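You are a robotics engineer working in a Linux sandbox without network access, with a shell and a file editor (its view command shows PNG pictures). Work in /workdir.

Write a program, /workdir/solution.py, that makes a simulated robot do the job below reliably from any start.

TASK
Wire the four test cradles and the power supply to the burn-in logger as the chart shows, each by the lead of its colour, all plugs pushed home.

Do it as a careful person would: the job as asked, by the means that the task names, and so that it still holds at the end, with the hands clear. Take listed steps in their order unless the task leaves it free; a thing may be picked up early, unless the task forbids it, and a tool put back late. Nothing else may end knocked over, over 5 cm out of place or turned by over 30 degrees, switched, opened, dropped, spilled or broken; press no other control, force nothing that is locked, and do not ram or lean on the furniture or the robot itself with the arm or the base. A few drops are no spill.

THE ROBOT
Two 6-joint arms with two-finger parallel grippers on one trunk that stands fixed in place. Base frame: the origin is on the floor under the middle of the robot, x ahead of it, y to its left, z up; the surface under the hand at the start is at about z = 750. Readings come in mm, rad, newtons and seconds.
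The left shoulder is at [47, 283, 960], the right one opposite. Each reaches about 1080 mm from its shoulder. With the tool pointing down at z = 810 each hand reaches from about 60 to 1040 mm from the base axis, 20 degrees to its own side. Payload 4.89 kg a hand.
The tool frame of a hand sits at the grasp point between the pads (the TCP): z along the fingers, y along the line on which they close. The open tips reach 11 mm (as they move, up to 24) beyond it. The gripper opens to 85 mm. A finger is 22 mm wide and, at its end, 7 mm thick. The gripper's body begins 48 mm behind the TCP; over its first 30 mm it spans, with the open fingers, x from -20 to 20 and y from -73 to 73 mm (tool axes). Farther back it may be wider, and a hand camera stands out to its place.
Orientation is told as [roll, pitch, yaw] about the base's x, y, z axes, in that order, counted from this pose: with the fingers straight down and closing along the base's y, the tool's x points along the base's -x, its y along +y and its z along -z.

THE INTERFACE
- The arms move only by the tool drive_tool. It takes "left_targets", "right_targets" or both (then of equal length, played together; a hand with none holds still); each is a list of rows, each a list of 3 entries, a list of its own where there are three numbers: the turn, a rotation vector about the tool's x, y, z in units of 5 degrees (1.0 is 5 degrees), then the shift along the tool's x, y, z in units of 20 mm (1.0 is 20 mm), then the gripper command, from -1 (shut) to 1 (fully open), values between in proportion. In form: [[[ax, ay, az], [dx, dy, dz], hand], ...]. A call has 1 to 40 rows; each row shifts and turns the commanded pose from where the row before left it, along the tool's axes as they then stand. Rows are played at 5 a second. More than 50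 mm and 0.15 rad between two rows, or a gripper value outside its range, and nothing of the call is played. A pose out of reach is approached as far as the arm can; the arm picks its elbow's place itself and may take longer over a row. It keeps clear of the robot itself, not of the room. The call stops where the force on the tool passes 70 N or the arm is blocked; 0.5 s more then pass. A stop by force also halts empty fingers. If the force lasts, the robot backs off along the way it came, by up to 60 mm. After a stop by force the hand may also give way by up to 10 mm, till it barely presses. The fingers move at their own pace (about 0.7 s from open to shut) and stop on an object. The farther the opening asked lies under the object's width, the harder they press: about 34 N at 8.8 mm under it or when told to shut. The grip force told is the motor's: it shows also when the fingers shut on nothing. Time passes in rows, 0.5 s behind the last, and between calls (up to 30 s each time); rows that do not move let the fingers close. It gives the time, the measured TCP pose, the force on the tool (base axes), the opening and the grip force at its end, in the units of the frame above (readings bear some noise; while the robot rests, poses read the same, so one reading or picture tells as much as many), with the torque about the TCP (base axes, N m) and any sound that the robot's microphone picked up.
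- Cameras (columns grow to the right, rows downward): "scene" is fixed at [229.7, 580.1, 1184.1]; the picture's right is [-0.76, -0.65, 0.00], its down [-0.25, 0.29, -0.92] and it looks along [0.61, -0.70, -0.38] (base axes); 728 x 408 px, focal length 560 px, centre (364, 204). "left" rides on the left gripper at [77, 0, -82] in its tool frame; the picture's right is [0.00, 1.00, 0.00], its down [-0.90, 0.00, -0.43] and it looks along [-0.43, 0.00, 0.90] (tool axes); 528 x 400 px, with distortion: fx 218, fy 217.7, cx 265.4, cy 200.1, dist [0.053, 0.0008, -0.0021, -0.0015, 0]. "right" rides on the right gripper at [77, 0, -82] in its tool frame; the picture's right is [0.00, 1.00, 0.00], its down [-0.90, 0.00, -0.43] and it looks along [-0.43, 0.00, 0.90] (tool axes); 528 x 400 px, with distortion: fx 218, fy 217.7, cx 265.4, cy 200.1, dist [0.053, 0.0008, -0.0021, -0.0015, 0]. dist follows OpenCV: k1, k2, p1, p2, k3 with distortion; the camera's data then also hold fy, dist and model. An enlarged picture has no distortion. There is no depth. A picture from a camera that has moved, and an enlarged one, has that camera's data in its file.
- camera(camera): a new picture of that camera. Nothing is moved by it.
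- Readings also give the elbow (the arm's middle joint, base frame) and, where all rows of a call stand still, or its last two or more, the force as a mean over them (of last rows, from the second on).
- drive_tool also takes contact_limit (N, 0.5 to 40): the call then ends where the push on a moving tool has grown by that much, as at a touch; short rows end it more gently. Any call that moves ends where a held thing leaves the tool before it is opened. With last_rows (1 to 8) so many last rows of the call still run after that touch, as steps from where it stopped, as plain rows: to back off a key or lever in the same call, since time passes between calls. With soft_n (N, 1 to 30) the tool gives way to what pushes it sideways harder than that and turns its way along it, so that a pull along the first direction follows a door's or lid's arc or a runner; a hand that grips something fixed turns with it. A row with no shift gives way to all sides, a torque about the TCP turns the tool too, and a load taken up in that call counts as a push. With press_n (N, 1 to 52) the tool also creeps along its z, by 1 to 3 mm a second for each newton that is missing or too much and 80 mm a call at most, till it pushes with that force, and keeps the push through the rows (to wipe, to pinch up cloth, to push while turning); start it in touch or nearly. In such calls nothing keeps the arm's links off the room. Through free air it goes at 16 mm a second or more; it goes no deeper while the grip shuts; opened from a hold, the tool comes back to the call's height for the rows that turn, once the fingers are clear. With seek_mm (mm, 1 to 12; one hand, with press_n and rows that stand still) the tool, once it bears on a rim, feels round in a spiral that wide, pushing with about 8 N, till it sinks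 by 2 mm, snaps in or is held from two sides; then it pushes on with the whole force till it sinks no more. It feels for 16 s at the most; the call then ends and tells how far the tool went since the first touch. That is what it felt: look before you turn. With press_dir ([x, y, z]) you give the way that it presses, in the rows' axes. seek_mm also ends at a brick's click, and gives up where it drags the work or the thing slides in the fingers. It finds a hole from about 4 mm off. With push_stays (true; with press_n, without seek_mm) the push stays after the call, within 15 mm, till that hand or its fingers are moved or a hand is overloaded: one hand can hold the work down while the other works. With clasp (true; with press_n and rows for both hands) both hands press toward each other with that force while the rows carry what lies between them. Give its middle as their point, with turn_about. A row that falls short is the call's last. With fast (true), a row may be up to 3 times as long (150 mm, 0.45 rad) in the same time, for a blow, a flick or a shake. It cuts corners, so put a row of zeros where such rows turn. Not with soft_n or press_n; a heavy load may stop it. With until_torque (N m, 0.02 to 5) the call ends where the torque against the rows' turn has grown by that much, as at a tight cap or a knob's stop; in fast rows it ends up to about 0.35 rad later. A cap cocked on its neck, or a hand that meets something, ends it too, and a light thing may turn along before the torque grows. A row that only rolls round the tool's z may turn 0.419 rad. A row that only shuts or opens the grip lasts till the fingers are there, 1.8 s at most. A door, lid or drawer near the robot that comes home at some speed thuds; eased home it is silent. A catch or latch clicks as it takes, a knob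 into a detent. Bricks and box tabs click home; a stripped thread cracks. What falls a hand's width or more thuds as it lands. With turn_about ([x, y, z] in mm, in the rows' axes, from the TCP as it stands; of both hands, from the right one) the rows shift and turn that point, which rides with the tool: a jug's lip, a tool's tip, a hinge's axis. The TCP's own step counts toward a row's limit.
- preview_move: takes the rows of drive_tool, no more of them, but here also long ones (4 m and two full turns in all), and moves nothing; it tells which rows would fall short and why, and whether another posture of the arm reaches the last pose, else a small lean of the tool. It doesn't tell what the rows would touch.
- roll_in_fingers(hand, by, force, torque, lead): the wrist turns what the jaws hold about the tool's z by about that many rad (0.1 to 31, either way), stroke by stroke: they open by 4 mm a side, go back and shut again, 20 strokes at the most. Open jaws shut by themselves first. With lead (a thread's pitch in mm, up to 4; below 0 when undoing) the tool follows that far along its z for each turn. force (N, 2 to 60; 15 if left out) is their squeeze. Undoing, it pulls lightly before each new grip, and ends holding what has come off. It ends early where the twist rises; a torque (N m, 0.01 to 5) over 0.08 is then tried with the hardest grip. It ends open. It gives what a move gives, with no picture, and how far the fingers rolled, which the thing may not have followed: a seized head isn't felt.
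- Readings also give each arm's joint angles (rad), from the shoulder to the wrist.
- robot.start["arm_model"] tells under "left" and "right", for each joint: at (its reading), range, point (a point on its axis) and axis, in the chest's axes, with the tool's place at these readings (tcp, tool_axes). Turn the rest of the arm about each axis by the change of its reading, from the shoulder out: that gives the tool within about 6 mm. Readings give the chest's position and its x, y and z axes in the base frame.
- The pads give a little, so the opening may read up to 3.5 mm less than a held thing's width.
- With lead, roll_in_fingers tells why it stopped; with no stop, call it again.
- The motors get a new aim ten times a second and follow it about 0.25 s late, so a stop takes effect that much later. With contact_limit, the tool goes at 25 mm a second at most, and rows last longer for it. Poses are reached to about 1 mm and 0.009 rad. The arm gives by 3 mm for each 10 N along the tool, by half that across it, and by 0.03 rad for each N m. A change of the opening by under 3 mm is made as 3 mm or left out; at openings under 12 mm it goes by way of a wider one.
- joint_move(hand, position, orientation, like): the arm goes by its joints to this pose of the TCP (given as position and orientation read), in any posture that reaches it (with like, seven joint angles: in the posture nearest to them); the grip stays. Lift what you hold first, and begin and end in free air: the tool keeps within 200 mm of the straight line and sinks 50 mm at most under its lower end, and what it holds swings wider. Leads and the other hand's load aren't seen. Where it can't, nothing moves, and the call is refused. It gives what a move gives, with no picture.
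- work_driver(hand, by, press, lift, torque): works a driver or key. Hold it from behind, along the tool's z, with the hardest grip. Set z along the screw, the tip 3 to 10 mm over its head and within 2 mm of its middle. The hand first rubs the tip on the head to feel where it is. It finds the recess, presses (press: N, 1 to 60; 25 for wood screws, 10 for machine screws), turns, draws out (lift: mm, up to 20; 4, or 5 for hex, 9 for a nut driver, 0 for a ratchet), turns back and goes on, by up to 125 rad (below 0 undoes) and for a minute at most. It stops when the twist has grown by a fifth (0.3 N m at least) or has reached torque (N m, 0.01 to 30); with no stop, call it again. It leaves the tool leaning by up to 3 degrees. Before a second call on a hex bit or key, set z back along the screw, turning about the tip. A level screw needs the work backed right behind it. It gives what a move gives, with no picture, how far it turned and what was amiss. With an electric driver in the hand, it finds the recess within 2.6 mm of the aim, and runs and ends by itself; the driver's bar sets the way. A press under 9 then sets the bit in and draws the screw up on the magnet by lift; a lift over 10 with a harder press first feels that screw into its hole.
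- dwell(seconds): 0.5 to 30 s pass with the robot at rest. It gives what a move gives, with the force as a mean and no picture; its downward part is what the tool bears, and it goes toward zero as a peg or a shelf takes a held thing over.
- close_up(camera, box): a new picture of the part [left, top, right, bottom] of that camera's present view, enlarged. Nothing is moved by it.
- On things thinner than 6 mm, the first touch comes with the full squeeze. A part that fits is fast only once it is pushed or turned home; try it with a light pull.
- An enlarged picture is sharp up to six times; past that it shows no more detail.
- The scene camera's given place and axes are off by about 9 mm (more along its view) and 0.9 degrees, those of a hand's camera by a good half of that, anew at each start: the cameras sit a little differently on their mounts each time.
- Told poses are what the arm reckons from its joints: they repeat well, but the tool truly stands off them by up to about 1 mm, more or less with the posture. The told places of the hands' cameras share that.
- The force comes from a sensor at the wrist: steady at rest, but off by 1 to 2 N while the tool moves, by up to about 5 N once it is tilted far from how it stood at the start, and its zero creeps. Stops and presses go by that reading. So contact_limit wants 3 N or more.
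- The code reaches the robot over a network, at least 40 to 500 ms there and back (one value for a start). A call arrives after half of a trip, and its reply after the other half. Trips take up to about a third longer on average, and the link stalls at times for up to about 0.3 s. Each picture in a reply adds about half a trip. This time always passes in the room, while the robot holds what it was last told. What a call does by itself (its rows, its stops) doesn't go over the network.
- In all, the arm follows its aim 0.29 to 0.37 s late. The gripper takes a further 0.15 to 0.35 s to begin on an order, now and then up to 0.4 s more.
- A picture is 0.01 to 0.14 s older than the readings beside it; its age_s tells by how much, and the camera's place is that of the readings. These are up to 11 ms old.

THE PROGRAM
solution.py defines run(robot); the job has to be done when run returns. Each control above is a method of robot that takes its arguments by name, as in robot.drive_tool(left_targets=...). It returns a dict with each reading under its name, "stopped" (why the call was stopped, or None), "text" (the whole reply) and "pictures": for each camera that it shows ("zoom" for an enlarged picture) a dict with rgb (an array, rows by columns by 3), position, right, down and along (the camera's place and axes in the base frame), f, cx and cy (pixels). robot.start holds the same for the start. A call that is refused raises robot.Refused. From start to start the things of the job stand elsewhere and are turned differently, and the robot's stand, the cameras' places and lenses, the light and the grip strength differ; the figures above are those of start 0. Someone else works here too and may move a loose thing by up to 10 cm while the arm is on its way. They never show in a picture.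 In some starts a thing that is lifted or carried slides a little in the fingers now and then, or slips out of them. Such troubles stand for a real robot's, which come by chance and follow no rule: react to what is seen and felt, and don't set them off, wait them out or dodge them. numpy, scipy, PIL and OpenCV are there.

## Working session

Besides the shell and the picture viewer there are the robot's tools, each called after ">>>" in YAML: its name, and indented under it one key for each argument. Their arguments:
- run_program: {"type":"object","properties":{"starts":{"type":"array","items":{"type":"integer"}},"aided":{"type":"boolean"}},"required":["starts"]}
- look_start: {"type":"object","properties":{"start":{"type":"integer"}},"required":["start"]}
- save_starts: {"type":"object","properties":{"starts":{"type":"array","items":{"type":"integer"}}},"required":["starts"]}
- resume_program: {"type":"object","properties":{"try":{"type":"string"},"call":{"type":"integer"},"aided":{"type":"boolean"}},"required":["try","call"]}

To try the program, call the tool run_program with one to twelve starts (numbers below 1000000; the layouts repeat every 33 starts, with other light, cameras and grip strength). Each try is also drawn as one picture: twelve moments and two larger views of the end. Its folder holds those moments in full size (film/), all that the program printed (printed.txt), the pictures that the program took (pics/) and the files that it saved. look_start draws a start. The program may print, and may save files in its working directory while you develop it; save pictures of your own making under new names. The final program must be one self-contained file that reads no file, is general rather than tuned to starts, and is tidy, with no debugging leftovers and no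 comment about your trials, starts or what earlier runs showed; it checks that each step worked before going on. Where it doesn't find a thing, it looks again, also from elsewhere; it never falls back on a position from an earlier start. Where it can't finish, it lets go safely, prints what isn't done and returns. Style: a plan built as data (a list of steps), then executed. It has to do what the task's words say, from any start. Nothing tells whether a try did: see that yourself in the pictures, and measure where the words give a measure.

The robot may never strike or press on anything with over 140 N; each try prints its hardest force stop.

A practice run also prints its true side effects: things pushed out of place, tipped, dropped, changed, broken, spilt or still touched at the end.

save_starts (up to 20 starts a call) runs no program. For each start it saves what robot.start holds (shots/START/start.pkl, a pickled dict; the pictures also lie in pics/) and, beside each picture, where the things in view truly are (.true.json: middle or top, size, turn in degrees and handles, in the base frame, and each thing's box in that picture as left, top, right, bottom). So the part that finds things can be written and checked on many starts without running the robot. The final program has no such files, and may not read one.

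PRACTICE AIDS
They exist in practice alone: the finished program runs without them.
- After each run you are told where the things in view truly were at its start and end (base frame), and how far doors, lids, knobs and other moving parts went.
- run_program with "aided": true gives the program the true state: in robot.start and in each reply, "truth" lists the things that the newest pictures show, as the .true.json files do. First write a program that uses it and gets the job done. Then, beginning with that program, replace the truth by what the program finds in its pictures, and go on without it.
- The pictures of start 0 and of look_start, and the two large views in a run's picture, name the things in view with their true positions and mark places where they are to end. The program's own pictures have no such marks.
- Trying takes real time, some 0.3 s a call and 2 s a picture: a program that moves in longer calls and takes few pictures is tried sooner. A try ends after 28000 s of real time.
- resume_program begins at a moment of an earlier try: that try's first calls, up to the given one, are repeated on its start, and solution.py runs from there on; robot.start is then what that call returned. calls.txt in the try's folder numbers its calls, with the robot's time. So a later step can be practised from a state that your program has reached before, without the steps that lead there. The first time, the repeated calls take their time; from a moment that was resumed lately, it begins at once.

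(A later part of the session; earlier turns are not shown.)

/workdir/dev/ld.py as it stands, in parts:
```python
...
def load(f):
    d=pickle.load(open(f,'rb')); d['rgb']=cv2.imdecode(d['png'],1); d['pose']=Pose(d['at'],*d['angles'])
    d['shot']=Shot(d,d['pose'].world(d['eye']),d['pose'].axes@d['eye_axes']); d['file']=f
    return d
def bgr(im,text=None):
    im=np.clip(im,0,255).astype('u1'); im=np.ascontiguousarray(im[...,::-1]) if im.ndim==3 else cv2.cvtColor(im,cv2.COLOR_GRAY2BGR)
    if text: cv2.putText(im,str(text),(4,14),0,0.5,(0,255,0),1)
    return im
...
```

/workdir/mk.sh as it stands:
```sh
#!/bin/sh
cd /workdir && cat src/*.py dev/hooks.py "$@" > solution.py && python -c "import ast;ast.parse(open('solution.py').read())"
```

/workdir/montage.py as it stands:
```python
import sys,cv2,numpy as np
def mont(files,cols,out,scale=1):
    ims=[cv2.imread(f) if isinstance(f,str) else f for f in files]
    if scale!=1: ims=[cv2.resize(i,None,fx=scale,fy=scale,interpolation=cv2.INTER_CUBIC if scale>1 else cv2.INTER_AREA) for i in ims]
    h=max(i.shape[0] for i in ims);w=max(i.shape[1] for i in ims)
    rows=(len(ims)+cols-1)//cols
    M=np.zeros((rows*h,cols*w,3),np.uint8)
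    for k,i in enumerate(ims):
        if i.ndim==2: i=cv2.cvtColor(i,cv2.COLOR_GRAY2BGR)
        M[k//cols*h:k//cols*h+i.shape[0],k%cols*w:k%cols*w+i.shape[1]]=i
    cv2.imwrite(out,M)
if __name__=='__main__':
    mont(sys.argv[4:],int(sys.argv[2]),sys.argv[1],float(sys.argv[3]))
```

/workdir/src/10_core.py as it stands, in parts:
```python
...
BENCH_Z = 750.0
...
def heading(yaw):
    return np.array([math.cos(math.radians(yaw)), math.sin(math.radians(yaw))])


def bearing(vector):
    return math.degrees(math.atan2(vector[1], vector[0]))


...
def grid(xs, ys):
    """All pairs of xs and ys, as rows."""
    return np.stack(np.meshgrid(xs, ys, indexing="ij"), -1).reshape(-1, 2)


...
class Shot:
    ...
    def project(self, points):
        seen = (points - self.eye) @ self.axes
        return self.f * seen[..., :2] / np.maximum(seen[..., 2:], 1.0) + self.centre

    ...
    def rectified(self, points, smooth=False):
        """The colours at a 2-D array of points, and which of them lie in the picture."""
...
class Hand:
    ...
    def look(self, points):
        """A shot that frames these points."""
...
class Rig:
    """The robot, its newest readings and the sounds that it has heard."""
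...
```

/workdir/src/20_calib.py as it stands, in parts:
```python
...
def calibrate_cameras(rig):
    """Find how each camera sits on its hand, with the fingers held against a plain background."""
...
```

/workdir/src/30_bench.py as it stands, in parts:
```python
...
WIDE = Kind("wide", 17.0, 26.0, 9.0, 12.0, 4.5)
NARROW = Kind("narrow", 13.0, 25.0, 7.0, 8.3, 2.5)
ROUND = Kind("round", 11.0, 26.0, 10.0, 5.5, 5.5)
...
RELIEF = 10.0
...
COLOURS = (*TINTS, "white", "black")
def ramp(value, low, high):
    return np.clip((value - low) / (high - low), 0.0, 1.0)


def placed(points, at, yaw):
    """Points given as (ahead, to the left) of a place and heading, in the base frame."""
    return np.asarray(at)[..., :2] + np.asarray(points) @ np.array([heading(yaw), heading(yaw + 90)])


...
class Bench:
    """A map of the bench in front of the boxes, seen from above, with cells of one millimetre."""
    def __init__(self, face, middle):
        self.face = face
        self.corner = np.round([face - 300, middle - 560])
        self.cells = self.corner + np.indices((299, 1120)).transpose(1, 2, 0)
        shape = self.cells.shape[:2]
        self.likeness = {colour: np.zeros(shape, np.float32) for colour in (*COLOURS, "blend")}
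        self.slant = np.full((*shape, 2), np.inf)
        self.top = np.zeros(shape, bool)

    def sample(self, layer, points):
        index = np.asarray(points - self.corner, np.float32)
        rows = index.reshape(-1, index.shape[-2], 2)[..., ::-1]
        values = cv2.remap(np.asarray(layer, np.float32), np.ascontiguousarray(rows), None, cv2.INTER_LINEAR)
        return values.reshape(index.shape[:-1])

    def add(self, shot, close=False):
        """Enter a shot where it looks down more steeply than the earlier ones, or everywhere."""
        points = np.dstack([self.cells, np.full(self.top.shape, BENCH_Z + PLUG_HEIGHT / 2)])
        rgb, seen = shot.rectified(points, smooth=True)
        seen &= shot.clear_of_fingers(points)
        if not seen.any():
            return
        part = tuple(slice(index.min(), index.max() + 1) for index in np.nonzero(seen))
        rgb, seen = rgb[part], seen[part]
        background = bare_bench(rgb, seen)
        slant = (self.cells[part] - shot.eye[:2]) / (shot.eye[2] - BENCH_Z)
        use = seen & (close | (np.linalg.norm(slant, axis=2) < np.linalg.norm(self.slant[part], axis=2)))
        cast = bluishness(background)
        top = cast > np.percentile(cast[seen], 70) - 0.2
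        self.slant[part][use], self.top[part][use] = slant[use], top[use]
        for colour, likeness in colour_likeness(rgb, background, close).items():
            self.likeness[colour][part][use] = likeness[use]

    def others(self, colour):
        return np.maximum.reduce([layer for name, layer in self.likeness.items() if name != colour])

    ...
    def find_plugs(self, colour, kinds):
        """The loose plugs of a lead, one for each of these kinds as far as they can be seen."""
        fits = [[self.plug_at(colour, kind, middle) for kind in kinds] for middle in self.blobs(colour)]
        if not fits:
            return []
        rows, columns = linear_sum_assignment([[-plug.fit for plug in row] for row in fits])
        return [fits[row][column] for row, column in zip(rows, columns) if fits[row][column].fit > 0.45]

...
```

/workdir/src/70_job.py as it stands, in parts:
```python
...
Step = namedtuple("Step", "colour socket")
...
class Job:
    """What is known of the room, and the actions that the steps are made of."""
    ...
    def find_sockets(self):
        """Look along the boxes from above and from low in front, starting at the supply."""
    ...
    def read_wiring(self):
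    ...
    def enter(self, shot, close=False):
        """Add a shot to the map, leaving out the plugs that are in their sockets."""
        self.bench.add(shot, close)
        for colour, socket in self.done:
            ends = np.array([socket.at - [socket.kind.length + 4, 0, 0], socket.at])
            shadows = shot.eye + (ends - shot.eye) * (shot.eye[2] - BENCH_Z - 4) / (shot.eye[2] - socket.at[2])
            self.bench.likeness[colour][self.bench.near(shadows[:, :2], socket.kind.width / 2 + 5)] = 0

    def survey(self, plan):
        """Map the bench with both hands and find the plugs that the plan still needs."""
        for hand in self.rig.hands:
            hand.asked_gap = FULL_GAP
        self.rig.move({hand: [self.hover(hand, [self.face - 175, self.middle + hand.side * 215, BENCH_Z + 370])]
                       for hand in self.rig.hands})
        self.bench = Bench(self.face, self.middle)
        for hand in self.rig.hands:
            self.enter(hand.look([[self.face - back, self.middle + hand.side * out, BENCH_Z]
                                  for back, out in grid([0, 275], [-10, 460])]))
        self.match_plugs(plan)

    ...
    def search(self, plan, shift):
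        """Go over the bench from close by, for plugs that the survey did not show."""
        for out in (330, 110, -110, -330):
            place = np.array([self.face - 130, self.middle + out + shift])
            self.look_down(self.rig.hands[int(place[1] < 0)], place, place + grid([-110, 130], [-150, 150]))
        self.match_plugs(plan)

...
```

View /workdir/v/a.png

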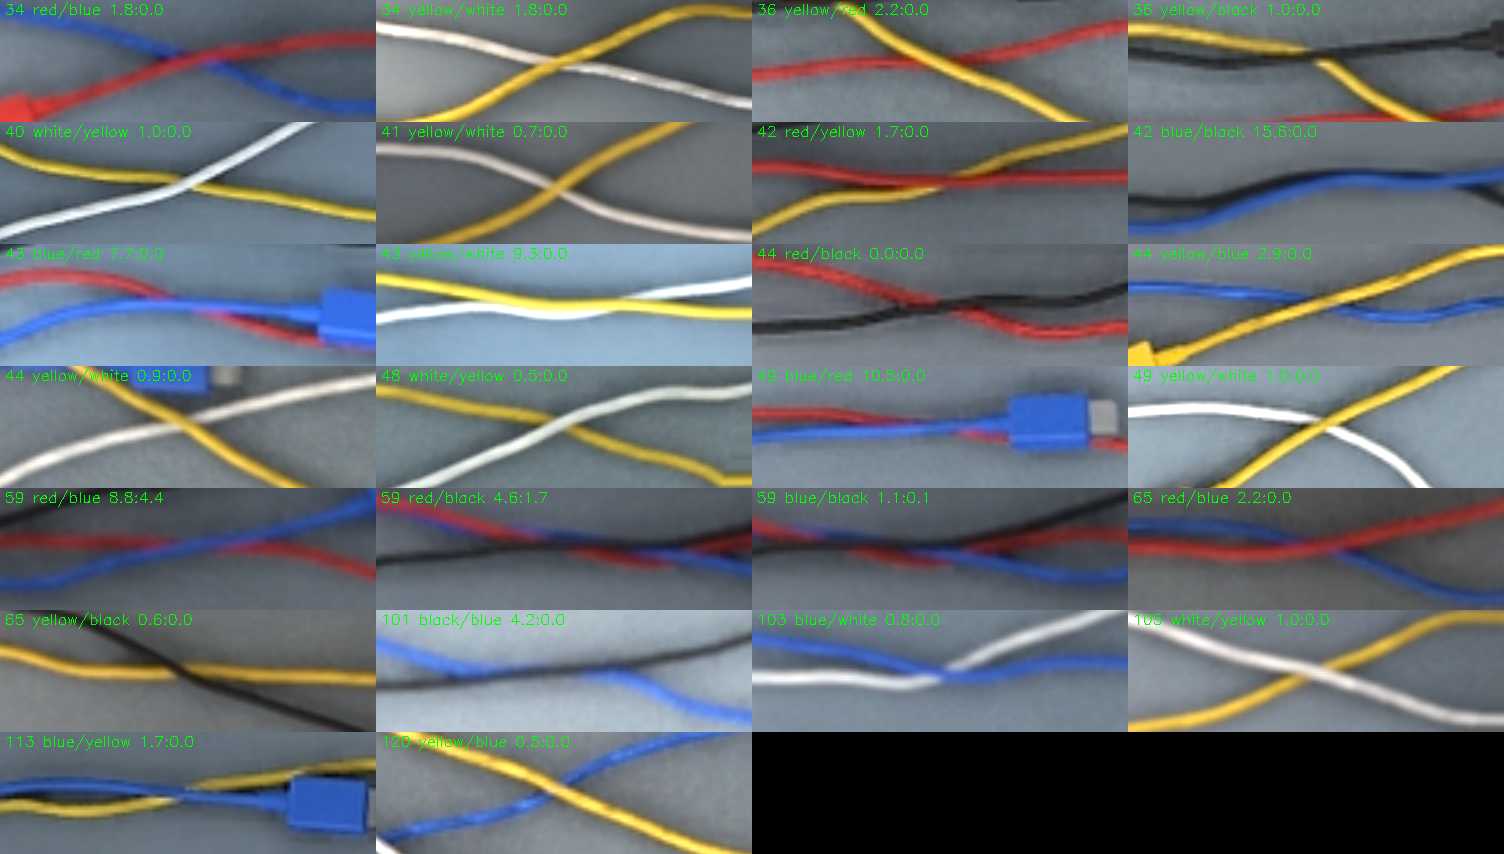

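```bash
cd /workdir; cp -r src dev/src_015; python - <<'E'
import re
p='src/30_bench.py'; s=open(p).read()
s=s.replace('''        self.corner = np.round([face - 300, middle - 560])
        self.cells = self.corner + np.indices((299, 1120)).transpose(1, 2, 0)
        shape = self.cells.shape[:2]
''','''        self.corner = np.round([face - 300, middle - 600])
        self.cells = self.corner + np.indices((299, 1200)).transpose(1, 2, 0)
        shape = self.cells.shape[:2]
        self.shade = np.zeros((*shape, 3), np.float32)
''')
s=s.replace('''        self.slant[part][use], self.top[part][use] = slant[use], top[use]
''','''        self.slant[part][use], self.top[part][use] = slant[use], top[use]
        self.shade[part][use] = ((rgb + 8) / (background + 8))[use]
''')
s=s.replace('''        return values.reshape(index.shape[:-1])
''','''        return values.reshape(index.shape[:-1] + layer.shape[2:])
''')
open(p,'w').write(s)
p='src/70_job.py'; s=open(p).read()
s=s.replace('''self.middle + hand.side * 215, BENCH_Z + 370])]''','''self.middle + hand.side * 250, BENCH_Z + 370])]''')
s=s.replace('''        for hand in self.rig.hands:
            self.enter(hand.look([[self.face - back, self.middle + hand.side * out, BENCH_Z]
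                                  for back, out in grid([0, 275], [-10, 460])]))
''','''        for hand, outs in itertools.product(self.rig.hands, ([-20, 290], [260, 570])):
            self.enter(hand.look([[self.face - back, self.middle + hand.side * out, BENCH_Z]
                                  for back, out in grid([0, 270], outs)]))
''')
open(p,'w').write(s)
E
cat > dev/only_survey.py <<'E'
def _run(robot):
    job = Job(Rig(robot))
    calibrate_cameras(job.rig)
    job.find_sockets()
    plan = [Step(colour, socket) for colour, ends in job.read_wiring().items() for socket in ends]
    job.survey(plan)
    print(len(job.plugs), 'plugs')
E
./mk.sh dev/only_survey.py
```

```text
(no output)
```

>>> run_program:
  starts: [66,68,70,71,72,75,78,79,80,83,84,86]
  aided: true

```text
start 66: the program ran to its end; ended at 28 s after 27 calls; force stops 0; side effects: none; picture: runs/016_start66/film.png
truly, at the start (base frame, mm): black lead middle [814.0, 78.0, 752.0]; round black plug middle [809.0, 299.0, 754.0], turned 1.0 degrees; round black plug middle [820.0, -144.0, 754.0], turned -179.0 degrees; red lead middle [782.0, 10.0, 752.0]; narrow red plug middle [781.0, 230.0, 754.0], turned 0.0 degrees; wide red plug middle [782.0, -211.0, 754.0], turned -180.0 degrees; blue lead middle [731.0, 3.0, 752.0]; narrow blue plug middle [736.0, 223.0, 754.0], turned -1.0 degrees; wide blue plug middle [725.0, -219.0, 754.0], turned 179.0 degrees; yellow lead middle [699.0, -151.0, 752.0]; wide yellow plug middle [712.0, 70.0, 754.0], turned -3.0 degrees; narrow yellow plug middle [686.0, -371.0, 754.0], turned 177.0 degrees; white lead middle [632.0, -48.0, 752.0]; wide white plug middle [629.0, 174.0, 754.0], turned 1.0 degrees; narrow white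 plug middle [636.0, -268.0, 754.0], turned -179.0 degrees; scroll wheel middle [921.0, 210.0, 830.0], turned to -0.0 degrees (shut 0.0, open 360.0)
truly, at the end (base frame, mm): black lead middle [814.0, 78.0, 752.0]; round black plug middle [809.0, 299.0, 754.0], turned 1.0 degrees; round black plug middle [820.0, -144.0, 754.0], turned -179.0 degrees; red lead middle [782.0, 10.0, 752.0]; narrow red plug middle [781.0, 230.0, 754.0], turned 0.0 degrees; wide red plug middle [782.0, -211.0, 754.0], turned -180.0 degrees; blue lead middle [731.0, 3.0, 752.0]; narrow blue plug middle [736.0, 223.0, 754.0], turned -1.0 degrees; wide blue plug middle [725.0, -219.0, 754.0], turned 179.0 degrees; yellow lead middle [699.0, -151.0, 752.0]; wide yellow plug middle [712.0, 70.0, 754.0], turned -3.0 degrees; narrow yellow plug middle [686.0, -371.0, 754.0], turned 177.0 degrees; white lead middle [632.0, -48.0, 752.0]; wide white plug middle [629.0, 174.0, 754.0], turned 1.0 degrees; narrow white plug middle [636.0, -268.0, 754.0], turned -179.0 degrees; scroll wheel middle [920.0, -255.0, 830.0], turned to -0.0 degrees (shut 0.0, open 360.0)
truly, parts that move: scroll wheel turns from 0 (shut) to 360 (open) degrees: -0 at the start, -0 to -0 on the way, -0 at the end; right mouse button turns from 0 (shut) to 1 (open) degrees: -0 at the start, -0 to -0 on the way, -0 at the end
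10 plugs

start 68: the program ran to its end; ended at 33 s after 27 calls; force stops 0; side effects: none; picture: runs/016_start68/film.png
truly, at the start (base frame, mm): black lead middle [792.0, 25.0, 753.0]; round black plug middle [773.0, 244.0, 755.0], turned 2.0 degrees; round black plug middle [788.0, -194.0, 754.0], turned -180.0 degrees; red lead middle [812.0, -179.0, 752.0]; narrow red plug middle [818.0, 41.0, 754.0], turned -2.0 degrees; wide red plug middle [804.0, -400.0, 754.0], turned 178.0 degrees; blue lead middle [766.0, 81.0, 752.0]; narrow blue plug middle [798.0, 299.0, 754.0], turned -5.0 degrees; wide blue plug middle [740.0, -138.0, 754.0], turned 172.0 degrees; yellow lead middle [696.0, -203.0, 752.0]; wide yellow plug middle [703.0, 19.0, 754.0], turned -2.0 degrees; narrow yellow plug middle [688.0, -423.0, 754.0], turned 178.0 degrees; white lead middle [670.0, -33.0, 752.0]; wide white plug middle [692.0, 188.0, 754.0], turned -5.0 degrees; narrow white plug middle [649.0, -252.0, 754.0], turned 175.0 degrees; scroll wheel middle [920.0, -360.0, 830.0], turned to -0.0 degrees (shut 0.0, open 360.0)
truly, at the end (base frame, mm): black lead middle [792.0, 25.0, 753.0]; round black plug middle [773.0, 244.0, 755.0], turned 2.0 degrees; round black plug middle [788.0, -194.0, 754.0], turned -180.0 degrees; red lead middle [812.0, -179.0, 752.0]; narrow red plug middle [818.0, 41.0, 754.0], turned -2.0 degrees; wide red plug middle [804.0, -400.0, 754.0], turned 178.0 degrees; blue lead middle [766.0, 81.0, 752.0]; narrow blue plug middle [798.0, 299.0, 754.0], turned -5.0 degrees; wide blue plug middle [740.0, -138.0, 754.0], turned 172.0 degrees; yellow lead middle [696.0, -203.0, 752.0]; wide yellow plug middle [703.0, 19.0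, 754.0], turned -2.0 degrees; narrow yellow plug middle [688.0, -423.0, 754.0], turned 178.0 degrees; white lead middle [670.0, -33.0, 752.0]; wide white plug middle [692.0, 188.0, 754.0], turned -5.0 degrees; narrow white plug middle [649.0, -252.0, 754.0], turned 175.0 degrees; scroll wheel middle [921.0, 210.0, 830.0], turned to -0.0 degrees (shut 0.0, open 360.0)
truly, parts that move: scroll wheel turns from 0 (shut) to 360 (open) degrees: -0 at the start, -0 to -0 on the way, -0 at the end; right mouse button turns from 0 (shut) to 1 (open) degrees: -0 at the start, -0 to -0 on the way, -0 at the end
10 plugs

start 70: the program ran to its end; ended at 27 s after 27 calls; force stops 0; side effects: none; picture: runs/016_start70/film.png
truly, at the start (base frame, mm): black lead middle [814.0, 89.0, 752.0]; round black plug middle [807.0, 311.0, 754.0], turned 2.0 degrees; round black plug middle [820.0, -132.0, 754.0], turned -178.0 degrees; red lead middle [799.0, 0.0, 752.0]; narrow red plug middle [776.0, 219.0, 754.0], turned 6.0 degrees; wide red plug middle [821.0, -220.0, 754.0], turned -174.0 degrees; blue lead middle [672.0, -21.0, 753.0]; narrow blue plug middle [718.0, 193.0, 754.0], turned -14.0 degrees; wide blue plug middle [644.0, -240.0, 754.0], turned 170.0 degrees; yellow lead middle [731.0, -139.0, 752.0]; wide yellow plug middle [707.0, 81.0, 754.0], turned 13.0 degrees; narrow yellow plug middle [752.0, -358.0, 754.0], turned -174.0 degrees; white lead middle [663.0, -103.0, 752.0]; wide white plug middle [647.0, 116.0, 754.0], turned 5.0 degrees; narrow white plug middle [680.0, -321.0, 754.0], turned -180.0 degrees
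truly, at the end (base frame, mm): black lead middle [814.0, 89.0, 752.0]; round black plug middle [807.0, 311.0, 754.0], turned 2.0 degrees; round black plug middle [820.0, -132.0, 754.0], turned -178.0 degrees; red lead middle [799.0, 0.0, 752.0]; narrow red plug middle [776.0, 219.0, 754.0], turned 6.0 degrees; wide red plug middle [821.0, -220.0, 754.0], turned -174.0 degrees; blue lead middle [672.0, -21.0, 753.0]; narrow blue plug middle [718.0, 193.0, 754.0], turned -14.0 degrees; wide blue plug middle [644.0, -240.0, 754.0], turned 170.0 degrees; yellow lead middle [731.0, -139.0, 752.0]; wide yellow plug middle [707.0, 81.0, 754.0], turned 13.0 degrees; narrow yellow plug middle [752.0, -358.0, 754.0], turned -174.0 degrees; white lead middle [663.0, -103.0, 752.0]; wide white plug middle [647.0, 116.0, 754.0], turned 5.0 degrees; narrow white plug middle [680.0, -321.0, 754.0], turned -180.0 degrees; scroll wheel middle [920.0, -255.0, 830.0], turned to -0.0 degrees (shut 0.0, open 360.0)
truly, parts that move: scroll wheel turns from 0 (shut) to 360 (open) degrees: -0 at the start, -0 to -0 on the way, -0 at the end; right mouse button turns from 0 (shut) to 1 (open) degrees: -0 at the start, -0 to -0 on the way, -0 at the end
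10 plugs

start 71: the program ran to its end; ended at 29 s after 27 calls; force stops 0; side effects: none; picture: runs/016_start71/film.png
truly, at the start (base frame, mm): black lead middle [811.0, 41.0, 752.0]; round black plug middle [808.0, 263.0, 754.0], turned 0.0 degrees; round black plug middle [814.0, -180.0, 754.0], turned -179.0 degrees; red lead middle [772.0, -115.0, 753.0]; narrow red plug middle [779.0, 93.0, 754.0], turned -24.0 degrees; wide red plug middle [762.0, -330.0, 754.0], turned 174.0 degrees; blue lead middle [739.0, 48.0, 752.0]; narrow blue plug middle [739.0, 268.0, 754.0], turned 0.0 degrees; wide blue plug middle [734.0, -174.0, 757.0], turned 178.0 degrees; yellow lead middle [769.0, -64.0, 753.0]; wide yellow plug middle [822.0, 151.0, 755.0], turned -15.0 degrees; narrow yellow plug middle [716.0, -277.0, 754.0], turned 166.0 degrees; white lead middle [657.0, -75.0, 752.0]; wide white plug middle [678.0, 145.0, 754.0], turned -5.0 degrees; narrow white plug middle [636.0, -295.0, 754.0], turned 175.0 degrees; scroll wheel middle [920.0, -255.0, 830.0], turned to -0.0 degrees (shut 0.0, open 360.0)
truly, at the end (base frame, mm): black lead middle [811.0, 41.0, 752.0]; round black plug middle [808.0, 263.0, 754.0], turned 0.0 degrees; round black plug middle [814.0, -180.0, 754.0], turned -179.0 degrees; red lead middle [772.0, -115.0, 753.0]; narrow red plug middle [779.0, 93.0, 754.0], turned -24.0 degrees; wide red plug middle [762.0, -330.0, 754.0], turned 174.0 degrees; blue lead middle [739.0, 48.0, 752.0]; narrow blue plug middle [739.0, 268.0, 754.0], turned 0.0 degrees; wide blue plug middle [734.0, -174.0, 757.0], turned 178.0 degrees; yellow lead middle [769.0, -64.0, 753.0]; wide yellow plug middle [822.0, 151.0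, 755.0], turned -15.0 degrees; narrow yellow plug middle [716.0, -277.0, 754.0], turned 166.0 degrees; white lead middle [657.0, -75.0, 752.0]; wide white plug middle [678.0, 145.0, 754.0], turned -5.0 degrees; narrow white plug middle [636.0, -295.0, 754.0], turned 175.0 degrees; scroll wheel middle [921.0, 210.0, 830.0], turned to -0.0 degrees (shut 0.0, open 360.0)
truly, parts that move: scroll wheel turns from 0 (shut) to 360 (open) degrees: -0 at the start, -0 to -0 on the way, -0 at the end; right mouse button turns from 0 (shut) to 1 (open) degrees: -0 at the start, -0 to -0 on the way, -0 at the end
10 plugs

start 72: the program ran to its end; ended at 28 s after 27 calls; force stops 0; side effects: none; picture: runs/016_start72/film.png
truly, at the start (base frame, mm): black lead middle [816.0, -110.0, 752.0]; round black plug middle [811.0, 112.0, 754.0], turned 1.0 degrees; round black plug middle [820.0, -331.0, 754.0], turned -179.0 degrees; red lead middle [773.0, -95.0, 752.0]; narrow red plug middle [772.0, 124.0, 754.0], turned -2.0 degrees; wide red plug middle [770.0, -316.0, 754.0], turned 180.0 degrees; blue lead middle [764.0, 22.0, 753.0]; narrow blue plug middle [801.0, 236.0, 754.0], turned -9.0 degrees; wide blue plug middle [734.0, -193.0, 754.0], turned -176.0 degrees; yellow lead middle [675.0, -135.0, 752.0]; wide yellow plug middle [627.0, 81.0, 754.0], turned 9.0 degrees; narrow yellow plug middle [721.0, -350.0, 754.0], turned -168.0 degrees; white lead middle [681.0, 28.0, 753.0]; wide white plug middle [737.0, 241.0, 754.0], turned -12.0 degrees; narrow white plug middle [641.0, -185.0, 754.0], turned -176.0 degrees; scroll wheel middle [920.0, -305.0, 830.0], turned to -0.0 degrees (shut 0.0, open 360.0)
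truly, at the end (base frame, mm): black lead middle [816.0, -110.0, 752.0]; round black plug middle [811.0, 112.0, 754.0], turned 1.0 degrees; round black plug middle [820.0, -331.0, 754.0], turned -179.0 degrees; red lead middle [773.0, -95.0, 752.0]; narrow red plug middle [772.0, 124.0, 754.0], turned -2.0 degrees; wide red plug middle [770.0, -316.0, 754.0], turned 180.0 degrees; blue lead middle [764.0, 22.0, 753.0]; narrow blue plug middle [801.0, 236.0, 754.0], turned -9.0 degrees; wide blue plug middle [734.0, -193.0, 754.0], turned -176.0 degrees; yellow lead middle [675.0, -135.0, 752.0]; wide yellow plug middle [627.0, 81.0, 754.0], turned 9.0 degrees; narrow yellow plug middle [721.0, -350.0, 754.0], turned -168.0 degrees; white lead middle [681.0, 28.0, 753.0]; wide white plug middle [737.0, 241.0, 754.0], turned -12.0 degrees; narrow white plug middle [641.0, -185.0, 754.0], turned -176.0 degrees; scroll wheel middle [920.0, -305.0, 830.0], turned to -0.0 degrees (shut 0.0, open 360.0)
truly, parts that move: scroll wheel turns from 0 (shut) to 360 (open) degrees: -0 at the start, -0 to -0 on the way, -0 at the end; right mouse button turns from 0 (shut) to 1 (open) degrees: -0 at the start, -0 to -0 on the way, -0 at the end
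10 plugs

start 75: the program ran to its end; ended at 26 s after 27 calls; force stops 0; side effects: none; picture: runs/016_start75/film.png
truly, at the start (base frame, mm): black lead middle [787.0, 165.0, 752.0]; round black plug middle [789.0, 386.0, 754.0], turned -1.0 degrees; round black plug middle [786.0, -54.0, 754.0], turned -170.0 degrees; red lead middle [762.0, 12.0, 753.0]; narrow red plug middle [756.0, 232.0, 754.0], turned 1.0 degrees; wide red plug middle [766.0, -210.0, 754.0], turned -178.0 degrees; blue lead middle [792.0, 73.0, 753.0]; narrow blue plug middle [773.0, 292.0, 754.0], turned 5.0 degrees; wide blue plug middle [807.0, -148.0, 754.0], turned -176.0 degrees; yellow lead middle [765.0, -114.0, 752.0]; wide yellow plug middle [705.0, 100.0, 754.0], turned 15.0 degrees; narrow yellow plug middle [825.0, -326.0, 754.0], turned -164.0 degrees; white lead middle [698.0, -41.0, 752.0]; wide white plug middle [673.0, 179.0, 754.0], turned 7.0 degrees; narrow white plug middle [724.0, -260.0, 754.0], turned -173.0 degrees
truly, at the end (base frame, mm): black lead middle [787.0, 165.0, 752.0]; round black plug middle [789.0, 386.0, 754.0], turned -1.0 degrees; round black plug middle [786.0, -54.0, 754.0], turned -170.0 degrees; red lead middle [762.0, 12.0, 753.0]; narrow red plug middle [756.0, 232.0, 754.0], turned 1.0 degrees; wide red plug middle [766.0, -210.0, 754.0], turned -178.0 degrees; blue lead middle [792.0, 73.0, 753.0]; narrow blue plug middle [773.0, 292.0, 754.0], turned 5.0 degrees; wide blue plug middle [807.0, -148.0, 754.0], turned -176.0 degrees; yellow lead middle [765.0, -114.0, 752.0]; wide yellow plug middle [705.0, 100.0, 754.0], turned 15.0 degrees; narrow yellow plug middle [825.0, -326.0, 754.0], turned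 -164.0 degrees; white lead middle [698.0, -41.0, 752.0]; wide white plug middle [673.0, 179.0, 754.0], turned 7.0 degrees; narrow white plug middle [724.0, -260.0, 754.0], turned -173.0 degrees; scroll wheel middle [921.0, 310.0, 830.0], turned to -0.0 degrees (shut 0.0, open 360.0)
truly, parts that move: scroll wheel turns from 0 (shut) to 360 (open) degrees: -0 at the start, -0 to -0 on the way, -0 at the end; right mouse button turns from 0 (shut) to 1 (open) degrees: -0 at the start, -0 to -0 on the way, -0 at the end; left mouse button turns from 0 (shut) to 1 (open) degrees: -0 at the start, -0 to -0 on the way, -0 at the end
10 plugs

start 78: the program ran to its end; ended at 31 s after 27 calls; force stops 0; side effects: none; picture: runs/016_start78/film.png
truly, at the start (base frame, mm): black lead middle [812.0, -2.0, 752.0]; round black plug middle [803.0, 220.0, 754.0], turned 2.0 degrees; round black plug middle [821.0, -224.0, 754.0], turned -178.0 degrees; red lead middle [786.0, -71.0, 752.0]; narrow red plug middle [756.0, 147.0, 754.0], turned 8.0 degrees; wide red plug middle [816.0, -291.0, 754.0], turned -172.0 degrees; blue lead middle [742.0, 43.0, 752.0]; narrow blue plug middle [736.0, 263.0, 754.0], turned 1.0 degrees; wide blue plug middle [747.0, -178.0, 754.0], turned -179.0 degrees; yellow lead middle [722.0, -86.0, 752.0]; wide yellow plug middle [712.0, 134.0, 754.0], turned 1.0 degrees; narrow yellow plug middle [725.0, -305.0, 754.0], turned -174.0 degrees; white lead middle [693.0, -100.0, 753.0]; wide white plug middle [661.0, 117.0, 754.0], turned 12.0 degrees; narrow white plug middle [755.0, -307.0, 755.0], turned -154.0 degrees; scroll wheel middle [920.0, -360.0, 830.0], turned to -0.0 degrees (shut 0.0, open 360.0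)
truly, at the end (base frame, mm): black lead middle [812.0, -2.0, 752.0]; round black plug middle [803.0, 220.0, 754.0], turned 2.0 degrees; round black plug middle [821.0, -224.0, 754.0], turned -178.0 degrees; red lead middle [786.0, -71.0, 752.0]; narrow red plug middle [756.0, 147.0, 754.0], turned 8.0 degrees; wide red plug middle [816.0, -291.0, 754.0], turned -172.0 degrees; blue lead middle [742.0, 43.0, 752.0]; narrow blue plug middle [736.0, 263.0, 754.0], turned 1.0 degrees; wide blue plug middle [747.0, -178.0, 754.0], turned -179.0 degrees; yellow lead middle [722.0, -86.0, 752.0]; wide yellow plug middle [712.0, 134.0, 754.0], turned 1.0 degrees; narrow yellow plug middle [725.0, -305.0, 754.0], turned -174.0 degrees; white lead middle [693.0, -100.0, 753.0]; wide white plug middle [661.0, 117.0, 754.0], turned 12.0 degrees; narrow white plug middle [755.0, -307.0, 755.0], turned -154.0 degrees; scroll wheel middle [920.0, 210.0, 830.0], turned to -0.0 degrees (shut 0.0, open 360.0)
truly, parts that move: scroll wheel turns from 0 (shut) to 360 (open) degrees: -0 at the start, -0 to -0 on the way, -0 at the end; right mouse button turns from 0 (shut) to 1 (open) degrees: -0 at the start, -0 to -0 on the way, -0 at the end
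10 plugs

start 79: the program ran to its end; ended at 35 s after 27 calls; force stops 0; side effects: none; picture: runs/016_start79/film.png
truly, at the start (base frame, mm): black lead middle [811.0, -1.0, 752.0]; round black plug middle [818.0, 221.0, 754.0], turned -2.0 degrees; round black plug middle [804.0, -223.0, 754.0], turned 178.0 degrees; red lead middle [763.0, -54.0, 753.0]; narrow red plug middle [758.0, 165.0, 754.0], turned 1.0 degrees; wide red plug middle [770.0, -273.0, 755.0], turned -170.0 degrees; blue lead middle [758.0, 28.0, 753.0]; narrow blue plug middle [776.0, 247.0, 754.0], turned -5.0 degrees; wide blue plug middle [740.0, -192.0, 754.0], turned 175.0 degrees; yellow lead middle [757.0, -165.0, 753.0]; wide yellow plug middle [715.0, 51.0, 754.0], turned 2.0 degrees; narrow yellow plug middle [814.0, -378.0, 754.0], turned -167.0 degrees; white lead middle [631.0, -95.0, 752.0]; wide white plug middle [631.0, 126.0, 754.0], turned 0.0 degrees; narrow white plug middle [632.0, -315.0, 754.0], turned -180.0 degrees; scroll wheel middle [920.0, -360.0, 830.0], turned to -0.0 degrees (shut 0.0, open 360.0)
truly, at the end (base frame, mm): black lead middle [811.0, -1.0, 752.0]; round black plug middle [818.0, 221.0, 754.0], turned -2.0 degrees; round black plug middle [804.0, -223.0, 754.0], turned 178.0 degrees; red lead middle [763.0, -54.0, 753.0]; narrow red plug middle [758.0, 165.0, 754.0], turned 1.0 degrees; wide red plug middle [770.0, -273.0, 755.0], turned -170.0 degrees; blue lead middle [758.0, 28.0, 753.0]; narrow blue plug middle [776.0, 247.0, 754.0], turned -5.0 degrees; wide blue plug middle [740.0, -192.0, 754.0], turned 175.0 degrees; yellow lead middle [757.0, -165.0, 753.0]; wide yellow plug middle [715.0, 51.0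, 754.0], turned 2.0 degrees; narrow yellow plug middle [814.0, -378.0, 754.0], turned -167.0 degrees; white lead middle [631.0, -95.0, 752.0]; wide white plug middle [631.0, 126.0, 754.0], turned 0.0 degrees; narrow white plug middle [632.0, -315.0, 754.0], turned -180.0 degrees; scroll wheel middle [921.0, 210.0, 830.0], turned to -0.0 degrees (shut 0.0, open 360.0)
truly, parts that move: scroll wheel turns from 0 (shut) to 360 (open) degrees: -0 at the start, -0 to -0 on the way, -0 at the end; right mouse button turns from 0 (shut) to 1 (open) degrees: -0 at the start, -0 to -0 on the way, -0 at the end
10 plugs

start 80: the program ran to its end; ended at 28 s after 27 calls; force stops 0; side effects: none; picture: runs/016_start80/film.png
truly, at the start (base frame, mm): black lead middle [819.0, -13.0, 752.0]; round black plug middle [819.0, 209.0, 754.0], turned 0.0 degrees; round black plug middle [819.0, -234.0, 754.0], turned -180.0 degrees; red lead middle [798.0, -93.0, 752.0]; narrow red plug middle [793.0, 127.0, 754.0], turned 6.0 degrees; wide red plug middle [789.0, -314.0, 754.0], turned 178.0 degrees; blue lead middle [752.0, -8.0, 753.0]; narrow blue plug middle [760.0, 212.0, 754.0], turned -2.0 degrees; wide blue plug middle [741.0, -230.0, 755.0], turned 176.0 degrees; yellow lead middle [745.0, -169.0, 752.0]; wide yellow plug middle [706.0, 49.0, 754.0], turned 10.0 degrees; narrow yellow plug middle [782.0, -386.0, 754.0], turned -170.0 degrees; white lead middle [686.0, -19.0, 752.0]; wide white plug middle [683.0, 203.0, 754.0], turned 1.0 degrees; narrow white plug middle [690.0, -239.0, 754.0], turned -179.0 degrees; scroll wheel middle [921.0, 160.0, 830.0], turned to -0.0 degrees (shut 0.0, open 360.0)
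truly, at the end (base frame, mm): black lead middle [819.0, -13.0, 752.0]; round black plug middle [819.0, 209.0, 754.0], turned 0.0 degrees; round black plug middle [819.0, -234.0, 754.0], turned -180.0 degrees; red lead middle [798.0, -93.0, 752.0]; narrow red plug middle [793.0, 127.0, 754.0], turned 6.0 degrees; wide red plug middle [789.0, -314.0, 754.0], turned 178.0 degrees; blue lead middle [752.0, -8.0, 753.0]; narrow blue plug middle [760.0, 212.0, 754.0], turned -2.0 degrees; wide blue plug middle [741.0, -230.0, 755.0], turned 176.0 degrees; yellow lead middle [745.0, -169.0, 752.0]; wide yellow plug middle [706.0, 49.0, 754.0], turned 10.0 degrees; narrow yellow plug middle [782.0, -386.0, 754.0], turned -170.0 degrees; white lead middle [686.0, -19.0, 752.0]; wide white plug middle [683.0, 203.0, 754.0], turned 1.0 degrees; narrow white plug middle [690.0, -239.0, 754.0], turned -179.0 degrees; scroll wheel middle [921.0, 160.0, 830.0], turned to -0.0 degrees (shut 0.0, open 360.0)
truly, parts that move: scroll wheel turns from 0 (shut) to 360 (open) degrees: -0 at the start, -0 to -0 on the way, -0 at the end; right mouse button turns from 0 (shut) to 1 (open) degrees: -0 at the start, -0 to -0 on the way, -0 at the end
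10 plugs

start 83: the program ran to its end; ended at 38 s after 27 calls; force stops 0; side effects: none; picture: runs/016_start83/film.png
truly, at the start (base frame, mm): black lead middle [803.0, -55.0, 752.0]; round black plug middle [817.0, 167.0, 754.0], turned -4.0 degrees; round black plug middle [789.0, -276.0, 754.0], turned 176.0 degrees; red lead middle [811.0, -181.0, 752.0]; narrow red plug middle [828.0, 39.0, 754.0], turned -4.0 degrees; wide red plug middle [794.0, -402.0, 754.0], turned 176.0 degrees; blue lead middle [732.0, -31.0, 752.0]; narrow blue plug middle [730.0, 190.0, 754.0], turned -1.0 degrees; wide blue plug middle [747.0, -251.0, 754.0], turned -173.0 degrees; yellow lead middle [679.0, -102.0, 752.0]; wide yellow plug middle [619.0, 111.0, 754.0], turned 16.0 degrees; narrow yellow plug middle [739.0, -314.0, 754.0], turned -164.0 degrees; white lead middle [632.0, -213.0, 752.0]; wide white plug middle [623.0, 9.0, 754.0], turned 3.0 degrees; narrow white plug middle [643.0, -433.0, 754.0], turned -177.0 degrees; scroll wheel middle [920.0, -355.0, 830.0], turned to -0.0 degrees (shut 0.0, open 360.0)
truly, at the end (base frame, mm): black lead middle [803.0, -55.0, 752.0]; round black plug middle [817.0, 167.0, 754.0], turned -4.0 degrees; round black plug middle [789.0, -276.0, 754.0], turned 176.0 degrees; red lead middle [811.0, -181.0, 752.0]; narrow red plug middle [828.0, 39.0, 754.0], turned -4.0 degrees; wide red plug middle [794.0, -402.0, 754.0], turned 176.0 degrees; blue lead middle [732.0, -31.0, 752.0]; narrow blue plug middle [730.0, 190.0, 754.0], turned -1.0 degrees; wide blue plug middle [747.0, -251.0, 754.0], turned -173.0 degrees; yellow lead middle [679.0, -102.0, 752.0]; wide yellow plug middle [619.0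, 111.0, 754.0], turned 16.0 degrees; narrow yellow plug middle [739.0, -314.0, 754.0], turned -164.0 degrees; white lead middle [632.0, -213.0, 752.0]; wide white plug middle [623.0, 9.0, 754.0], turned 3.0 degrees; narrow white plug middle [643.0, -433.0, 754.0], turned -177.0 degrees; scroll wheel middle [920.0, -355.0, 830.0], turned to -0.0 degrees (shut 0.0, open 360.0)
truly, parts that move: scroll wheel turns from 0 (shut) to 360 (open) degrees: -0 at the start, -0 to -0 on the way, -0 at the end; right mouse button turns from 0 (shut) to 1 (open) degrees: -0 at the start, -0 to -0 on the way, -0 at the end
10 plugs

start 84: the program ran to its end; ended at 33 s after 31 calls; force stops 0; side effects: none; picture: runs/016_start84/film.png
truly, at the start (base frame, mm): black lead middle [800.0, 5.0, 752.0]; round black plug middle [779.0, 225.0, 754.0], turned 13.0 degrees; round black plug middle [817.0, -216.0, 754.0], turned -175.0 degrees; red lead middle [789.0, -125.0, 754.0]; narrow red plug middle [763.0, 90.0, 754.0], turned 7.0 degrees; wide red plug middle [791.0, -343.0, 754.0], turned -176.0 degrees; blue lead middle [788.0, -57.0, 752.0]; narrow blue plug middle [777.0, 163.0, 754.0], turned 6.0 degrees; wide blue plug middle [810.0, -276.0, 754.0], turned -166.0 degrees; yellow lead middle [671.0, -110.0, 752.0]; wide yellow plug middle [624.0, 106.0, 754.0], turned 12.0 degrees; narrow yellow plug middle [719.0, -325.0, 754.0], turned -167.0 degrees; white lead middle [666.0, -10.0, 753.0]; wide white plug middle [660.0, 211.0, 754.0], turned 2.0 degrees; narrow white plug middle [677.0, -229.0, 754.0], turned -172.0 degrees; scroll wheel middle [921.0, 160.0, 830.0], turned to -0.0 degrees (shut 0.0, open 360.0)
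truly, at the end (base frame, mm): black lead middle [800.0, 5.0, 752.0]; round black plug middle [779.0, 225.0, 754.0], turned 13.0 degrees; round black plug middle [817.0, -216.0, 754.0], turned -175.0 degrees; red lead middle [789.0, -125.0, 754.0]; narrow red plug middle [763.0, 90.0, 754.0], turned 7.0 degrees; wide red plug middle [791.0, -343.0, 754.0], turned -176.0 degrees; blue lead middle [788.0, -57.0, 752.0]; narrow blue plug middle [777.0, 163.0, 754.0], turned 6.0 degrees; wide blue plug middle [810.0, -276.0, 754.0], turned -166.0 degrees; yellow lead middle [671.0, -110.0, 752.0]; wide yellow plug middle [624.0, 106.0, 754.0], turned 12.0 degrees; narrow yellow plug middle [719.0, -325.0, 754.0], turned -167.0 degrees; white lead middle [666.0, -10.0, 753.0]; wide white plug middle [660.0, 211.0, 754.0], turned 2.0 degrees; narrow white plug middle [677.0, -229.0, 754.0], turned -172.0 degrees; scroll wheel middle [920.0, -305.0, 830.0], turned to -0.0 degrees (shut 0.0, open 360.0)
truly, parts that move: scroll wheel turns from 0 (shut) to 360 (open) degrees: -0 at the start, -0 to -0 on the way, -0 at the end; right mouse button turns from 0 (shut) to 1 (open) degrees: -0 at the start, -0 to -0 on the way, -0 at the end; left mouse button turns from 0 (shut) to 1 (open) degrees: -0 at the start, -0 to -0 on the way, -0 at the end
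10 plugs

start 86: the program ran to its end; ended at 29 s after 27 calls; force stops 0; side effects: none; picture: runs/016_start86/film.png
truly, at the start (base frame, mm): black lead middle [804.0, 23.0, 752.0]; round black plug middle [775.0, 243.0, 754.0], turned 8.0 degrees; round black plug middle [834.0, -197.0, 754.0], turned -172.0 degrees; red lead middle [768.0, -114.0, 752.0]; narrow red plug middle [758.0, 106.0, 754.0], turned 3.0 degrees; wide red plug middle [778.0, -336.0, 754.0], turned -177.0 degrees; blue lead middle [732.0, -32.0, 752.0]; narrow blue plug middle [726.0, 188.0, 754.0], turned 1.0 degrees; wide blue plug middle [737.0, -254.0, 754.0], turned -179.0 degrees; yellow lead middle [677.0, -163.0, 752.0]; wide yellow plug middle [627.0, 52.0, 754.0], turned 7.0 degrees; narrow yellow plug middle [740.0, -374.0, 754.0], turned -165.0 degrees; white lead middle [673.0, -118.0, 753.0]; wide white plug middle [710.0, 100.0, 754.0], turned -7.0 degrees; narrow white plug middle [653.0, -336.0, 754.0], turned 173.0 degrees; scroll wheel middle [920.0, -410.0, 830.0], turned to -0.0 degrees (shut 0.0, open 360.0)
truly, at the end (base frame, mm): black lead middle [804.0, 23.0, 752.0]; round black plug middle [775.0, 243.0, 754.0], turned 8.0 degrees; round black plug middle [834.0, -197.0, 754.0], turned -172.0 degrees; red lead middle [768.0, -114.0, 752.0]; narrow red plug middle [758.0, 106.0, 754.0], turned 3.0 degrees; wide red plug middle [778.0, -336.0, 754.0], turned -177.0 degrees; blue lead middle [732.0, -32.0, 752.0]; narrow blue plug middle [726.0, 188.0, 754.0], turned 1.0 degrees; wide blue plug middle [737.0, -254.0, 754.0], turned -179.0 degrees; yellow lead middle [677.0, -163.0, 752.0]; wide yellow plug middle [627.0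, 52.0, 754.0], turned 7.0 degrees; narrow yellow plug middle [740.0, -374.0, 754.0], turned -165.0 degrees; white lead middle [673.0, -118.0, 753.0]; wide white plug middle [710.0, 100.0, 754.0], turned -7.0 degrees; narrow white plug middle [653.0, -336.0, 754.0], turned 173.0 degrees; scroll wheel middle [920.0, 160.0, 830.0], turned to -0.0 degrees (shut 0.0, open 360.0)
truly, parts that move: scroll wheel turns from 0 (shut) to 360 (open) degrees: -0 at the start, -0 to -0 on the way, -0 at the end; right mouse button turns from 0 (shut) to 1 (open) degrees: -0 at the start, -0 to -0 on the way, -0 at the end
10 plugs
```

```bash
cd /workdir; cat > dev/k1.py <<'E'
exec(open('/workdir/dev/ld.py').read())
import re
def first_survey(run):
    fs=sorted(glob.glob(run+'/p*_survey_?.pk'),key=lambda f:int(re.search(r'/p(\d+)_',f)[1]))[:4 if int(run[5:8])>15 else 2]
    ds=[load(f) for f in fs]; mid=np.mean([d['shot'].eye for d in ds],0)
    b=Bench(mid[0]+175,mid[1])
    for d in ds: b.add(d['shot'])
    return b,ds
def trace(self, first, second):
    ends = [placed([-plug.kind.length - RELIEF, 0], plug.at, plug.yaw) for plug in (first, second)]
    offsets = np.arange(-110.0, 110.1)
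    points = (np.linspace(*ends, 134)[:, None] + np.outer(offsets, heading(bearing(ends[1] - ends[0]) + 90)))
    own = gaussian_filter(self.likeness[first.colour] + 0.35 * self.others(first.colour), 1.5)
    bend = 0.03 * (offsets[:, None] - offsets) ** 2
    total, back = -abs(offsets), []
    for gain in self.sample(own, points):
        choice = total - bend
        back.append(choice.argmax(1))
        total = choice.max(1) + gain
    k, line = (total - abs(offsets)).argmax(), []
    for row, before in zip(points[::-1], back[::-1]):
        line.append(row[k]); k = before[k]
    line=gaussian_filter(np.array(line[::-1]),(2.5,0),mode='nearest')
    return np.vstack([np.linspace(first.at,line[0],12,endpoint=False)[1:],line,np.linspace(second.at,line[-1],12,endpoint=False)[:0:-1]])
def hidden(b,la,lb):
    a,c=(b.sample(b.shade,l) for l in (la,lb))
    own,other=np.median(a,0),np.median(c,0)
    share=(a-own)@(other-own)/np.sum((other-own)**2)
    near=np.linalg.norm(la[:,None]-lb,axis=2).min(1)<5
    return (ramp(share,0.3,0.9)*near).sum()
def leads(b):
    tr={}
    for c in COLOURS:
        pl=b.find_plugs(c,[ROUND,ROUND] if c=='black' else [WIDE,NARROW])
        if len(pl)<2: print(c,'missing'); continue
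        tr[c]=trace(b,*pl)
    return tr
E
cat > dev/k2.py <<'E'
exec(open('/workdir/dev/k1.py').read())
ims=[]
for run in sum((sorted(glob.glob('runs/'+r.replace(':','_start'))) for r in sys.argv[1:]),[]):
    b,ds=first_survey(run); tr=leads(b); out=[]
    for a,c in itertools.combinations(tr,2):
        D=np.linalg.norm(tr[a][:,None]-tr[c],axis=2)
        if D.min()<5:
            at=tr[a][D.min(1).argmin()]
            d=min(ds,key=lambda d:abs(d['shot'].project(np.append(at,754))[0]-d['rgb'].shape[1]/2))
            X,Y=np.meshgrid(at[0]+np.arange(18,-18,-.4),at[1]+np.arange(62,-62,-.4),indexing='ij')
            rgb,_=d['shot'].rectified(np.dstack([X,Y,np.full(X.shape,754.)]))
            h=[hidden(b,tr[s],tr[o]) for s,o in ((a,c),(c,a))]
            t=' %s/%s %.1f:%.1f'%((c,a,h[0],h[1]) if h[0]>h[1] else (a,c,h[1],h[0]))
            ims.append(bgr(rgb*1.3,run[14:]+t)); out.append(t)
    if int(run[5:8])<16: print(run[14:],out)
mont(ims,5,'v/a.png',1)
E
python dev/k2.py '015:*' >/tmp/o; cat /tmp/o; python dev/k2.py '016:*'
```

```text
34 [' red/blue 2.7:0.0', ' yellow/white 2.1:0.0']
36 [' yellow/red 2.7:0.0', ' black/yellow 3.2:0.0']
40 [' white/yellow 2.0:0.0']
41 [' yellow/white 1.1:0.0']
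42 [' red/yellow 9.9:0.0', ' blue/black 15.9:0.0']
43 [' blue/red 5.0:0.0', ' yellow/white 13.9:0.0']
44 [' black/red 3.0:0.0', ' yellow/blue 4.7:0.0', ' yellow/white 2.2:0.0']
48 [' red/black 4.0:0.0', ' white/yellow 1.4:0.0']
49 [' blue/red 11.4:0.0', ' yellow/blue 0.0:0.0', ' yellow/white 2.4:0.0']
52 []
59 [' red/blue 15.8:10.3', ' black/red 7.9:3.6', ' black/blue 9.0:0.9']
65 [' red/blue 3.8:0.0', ' black/yellow 2.4:0.0']
```

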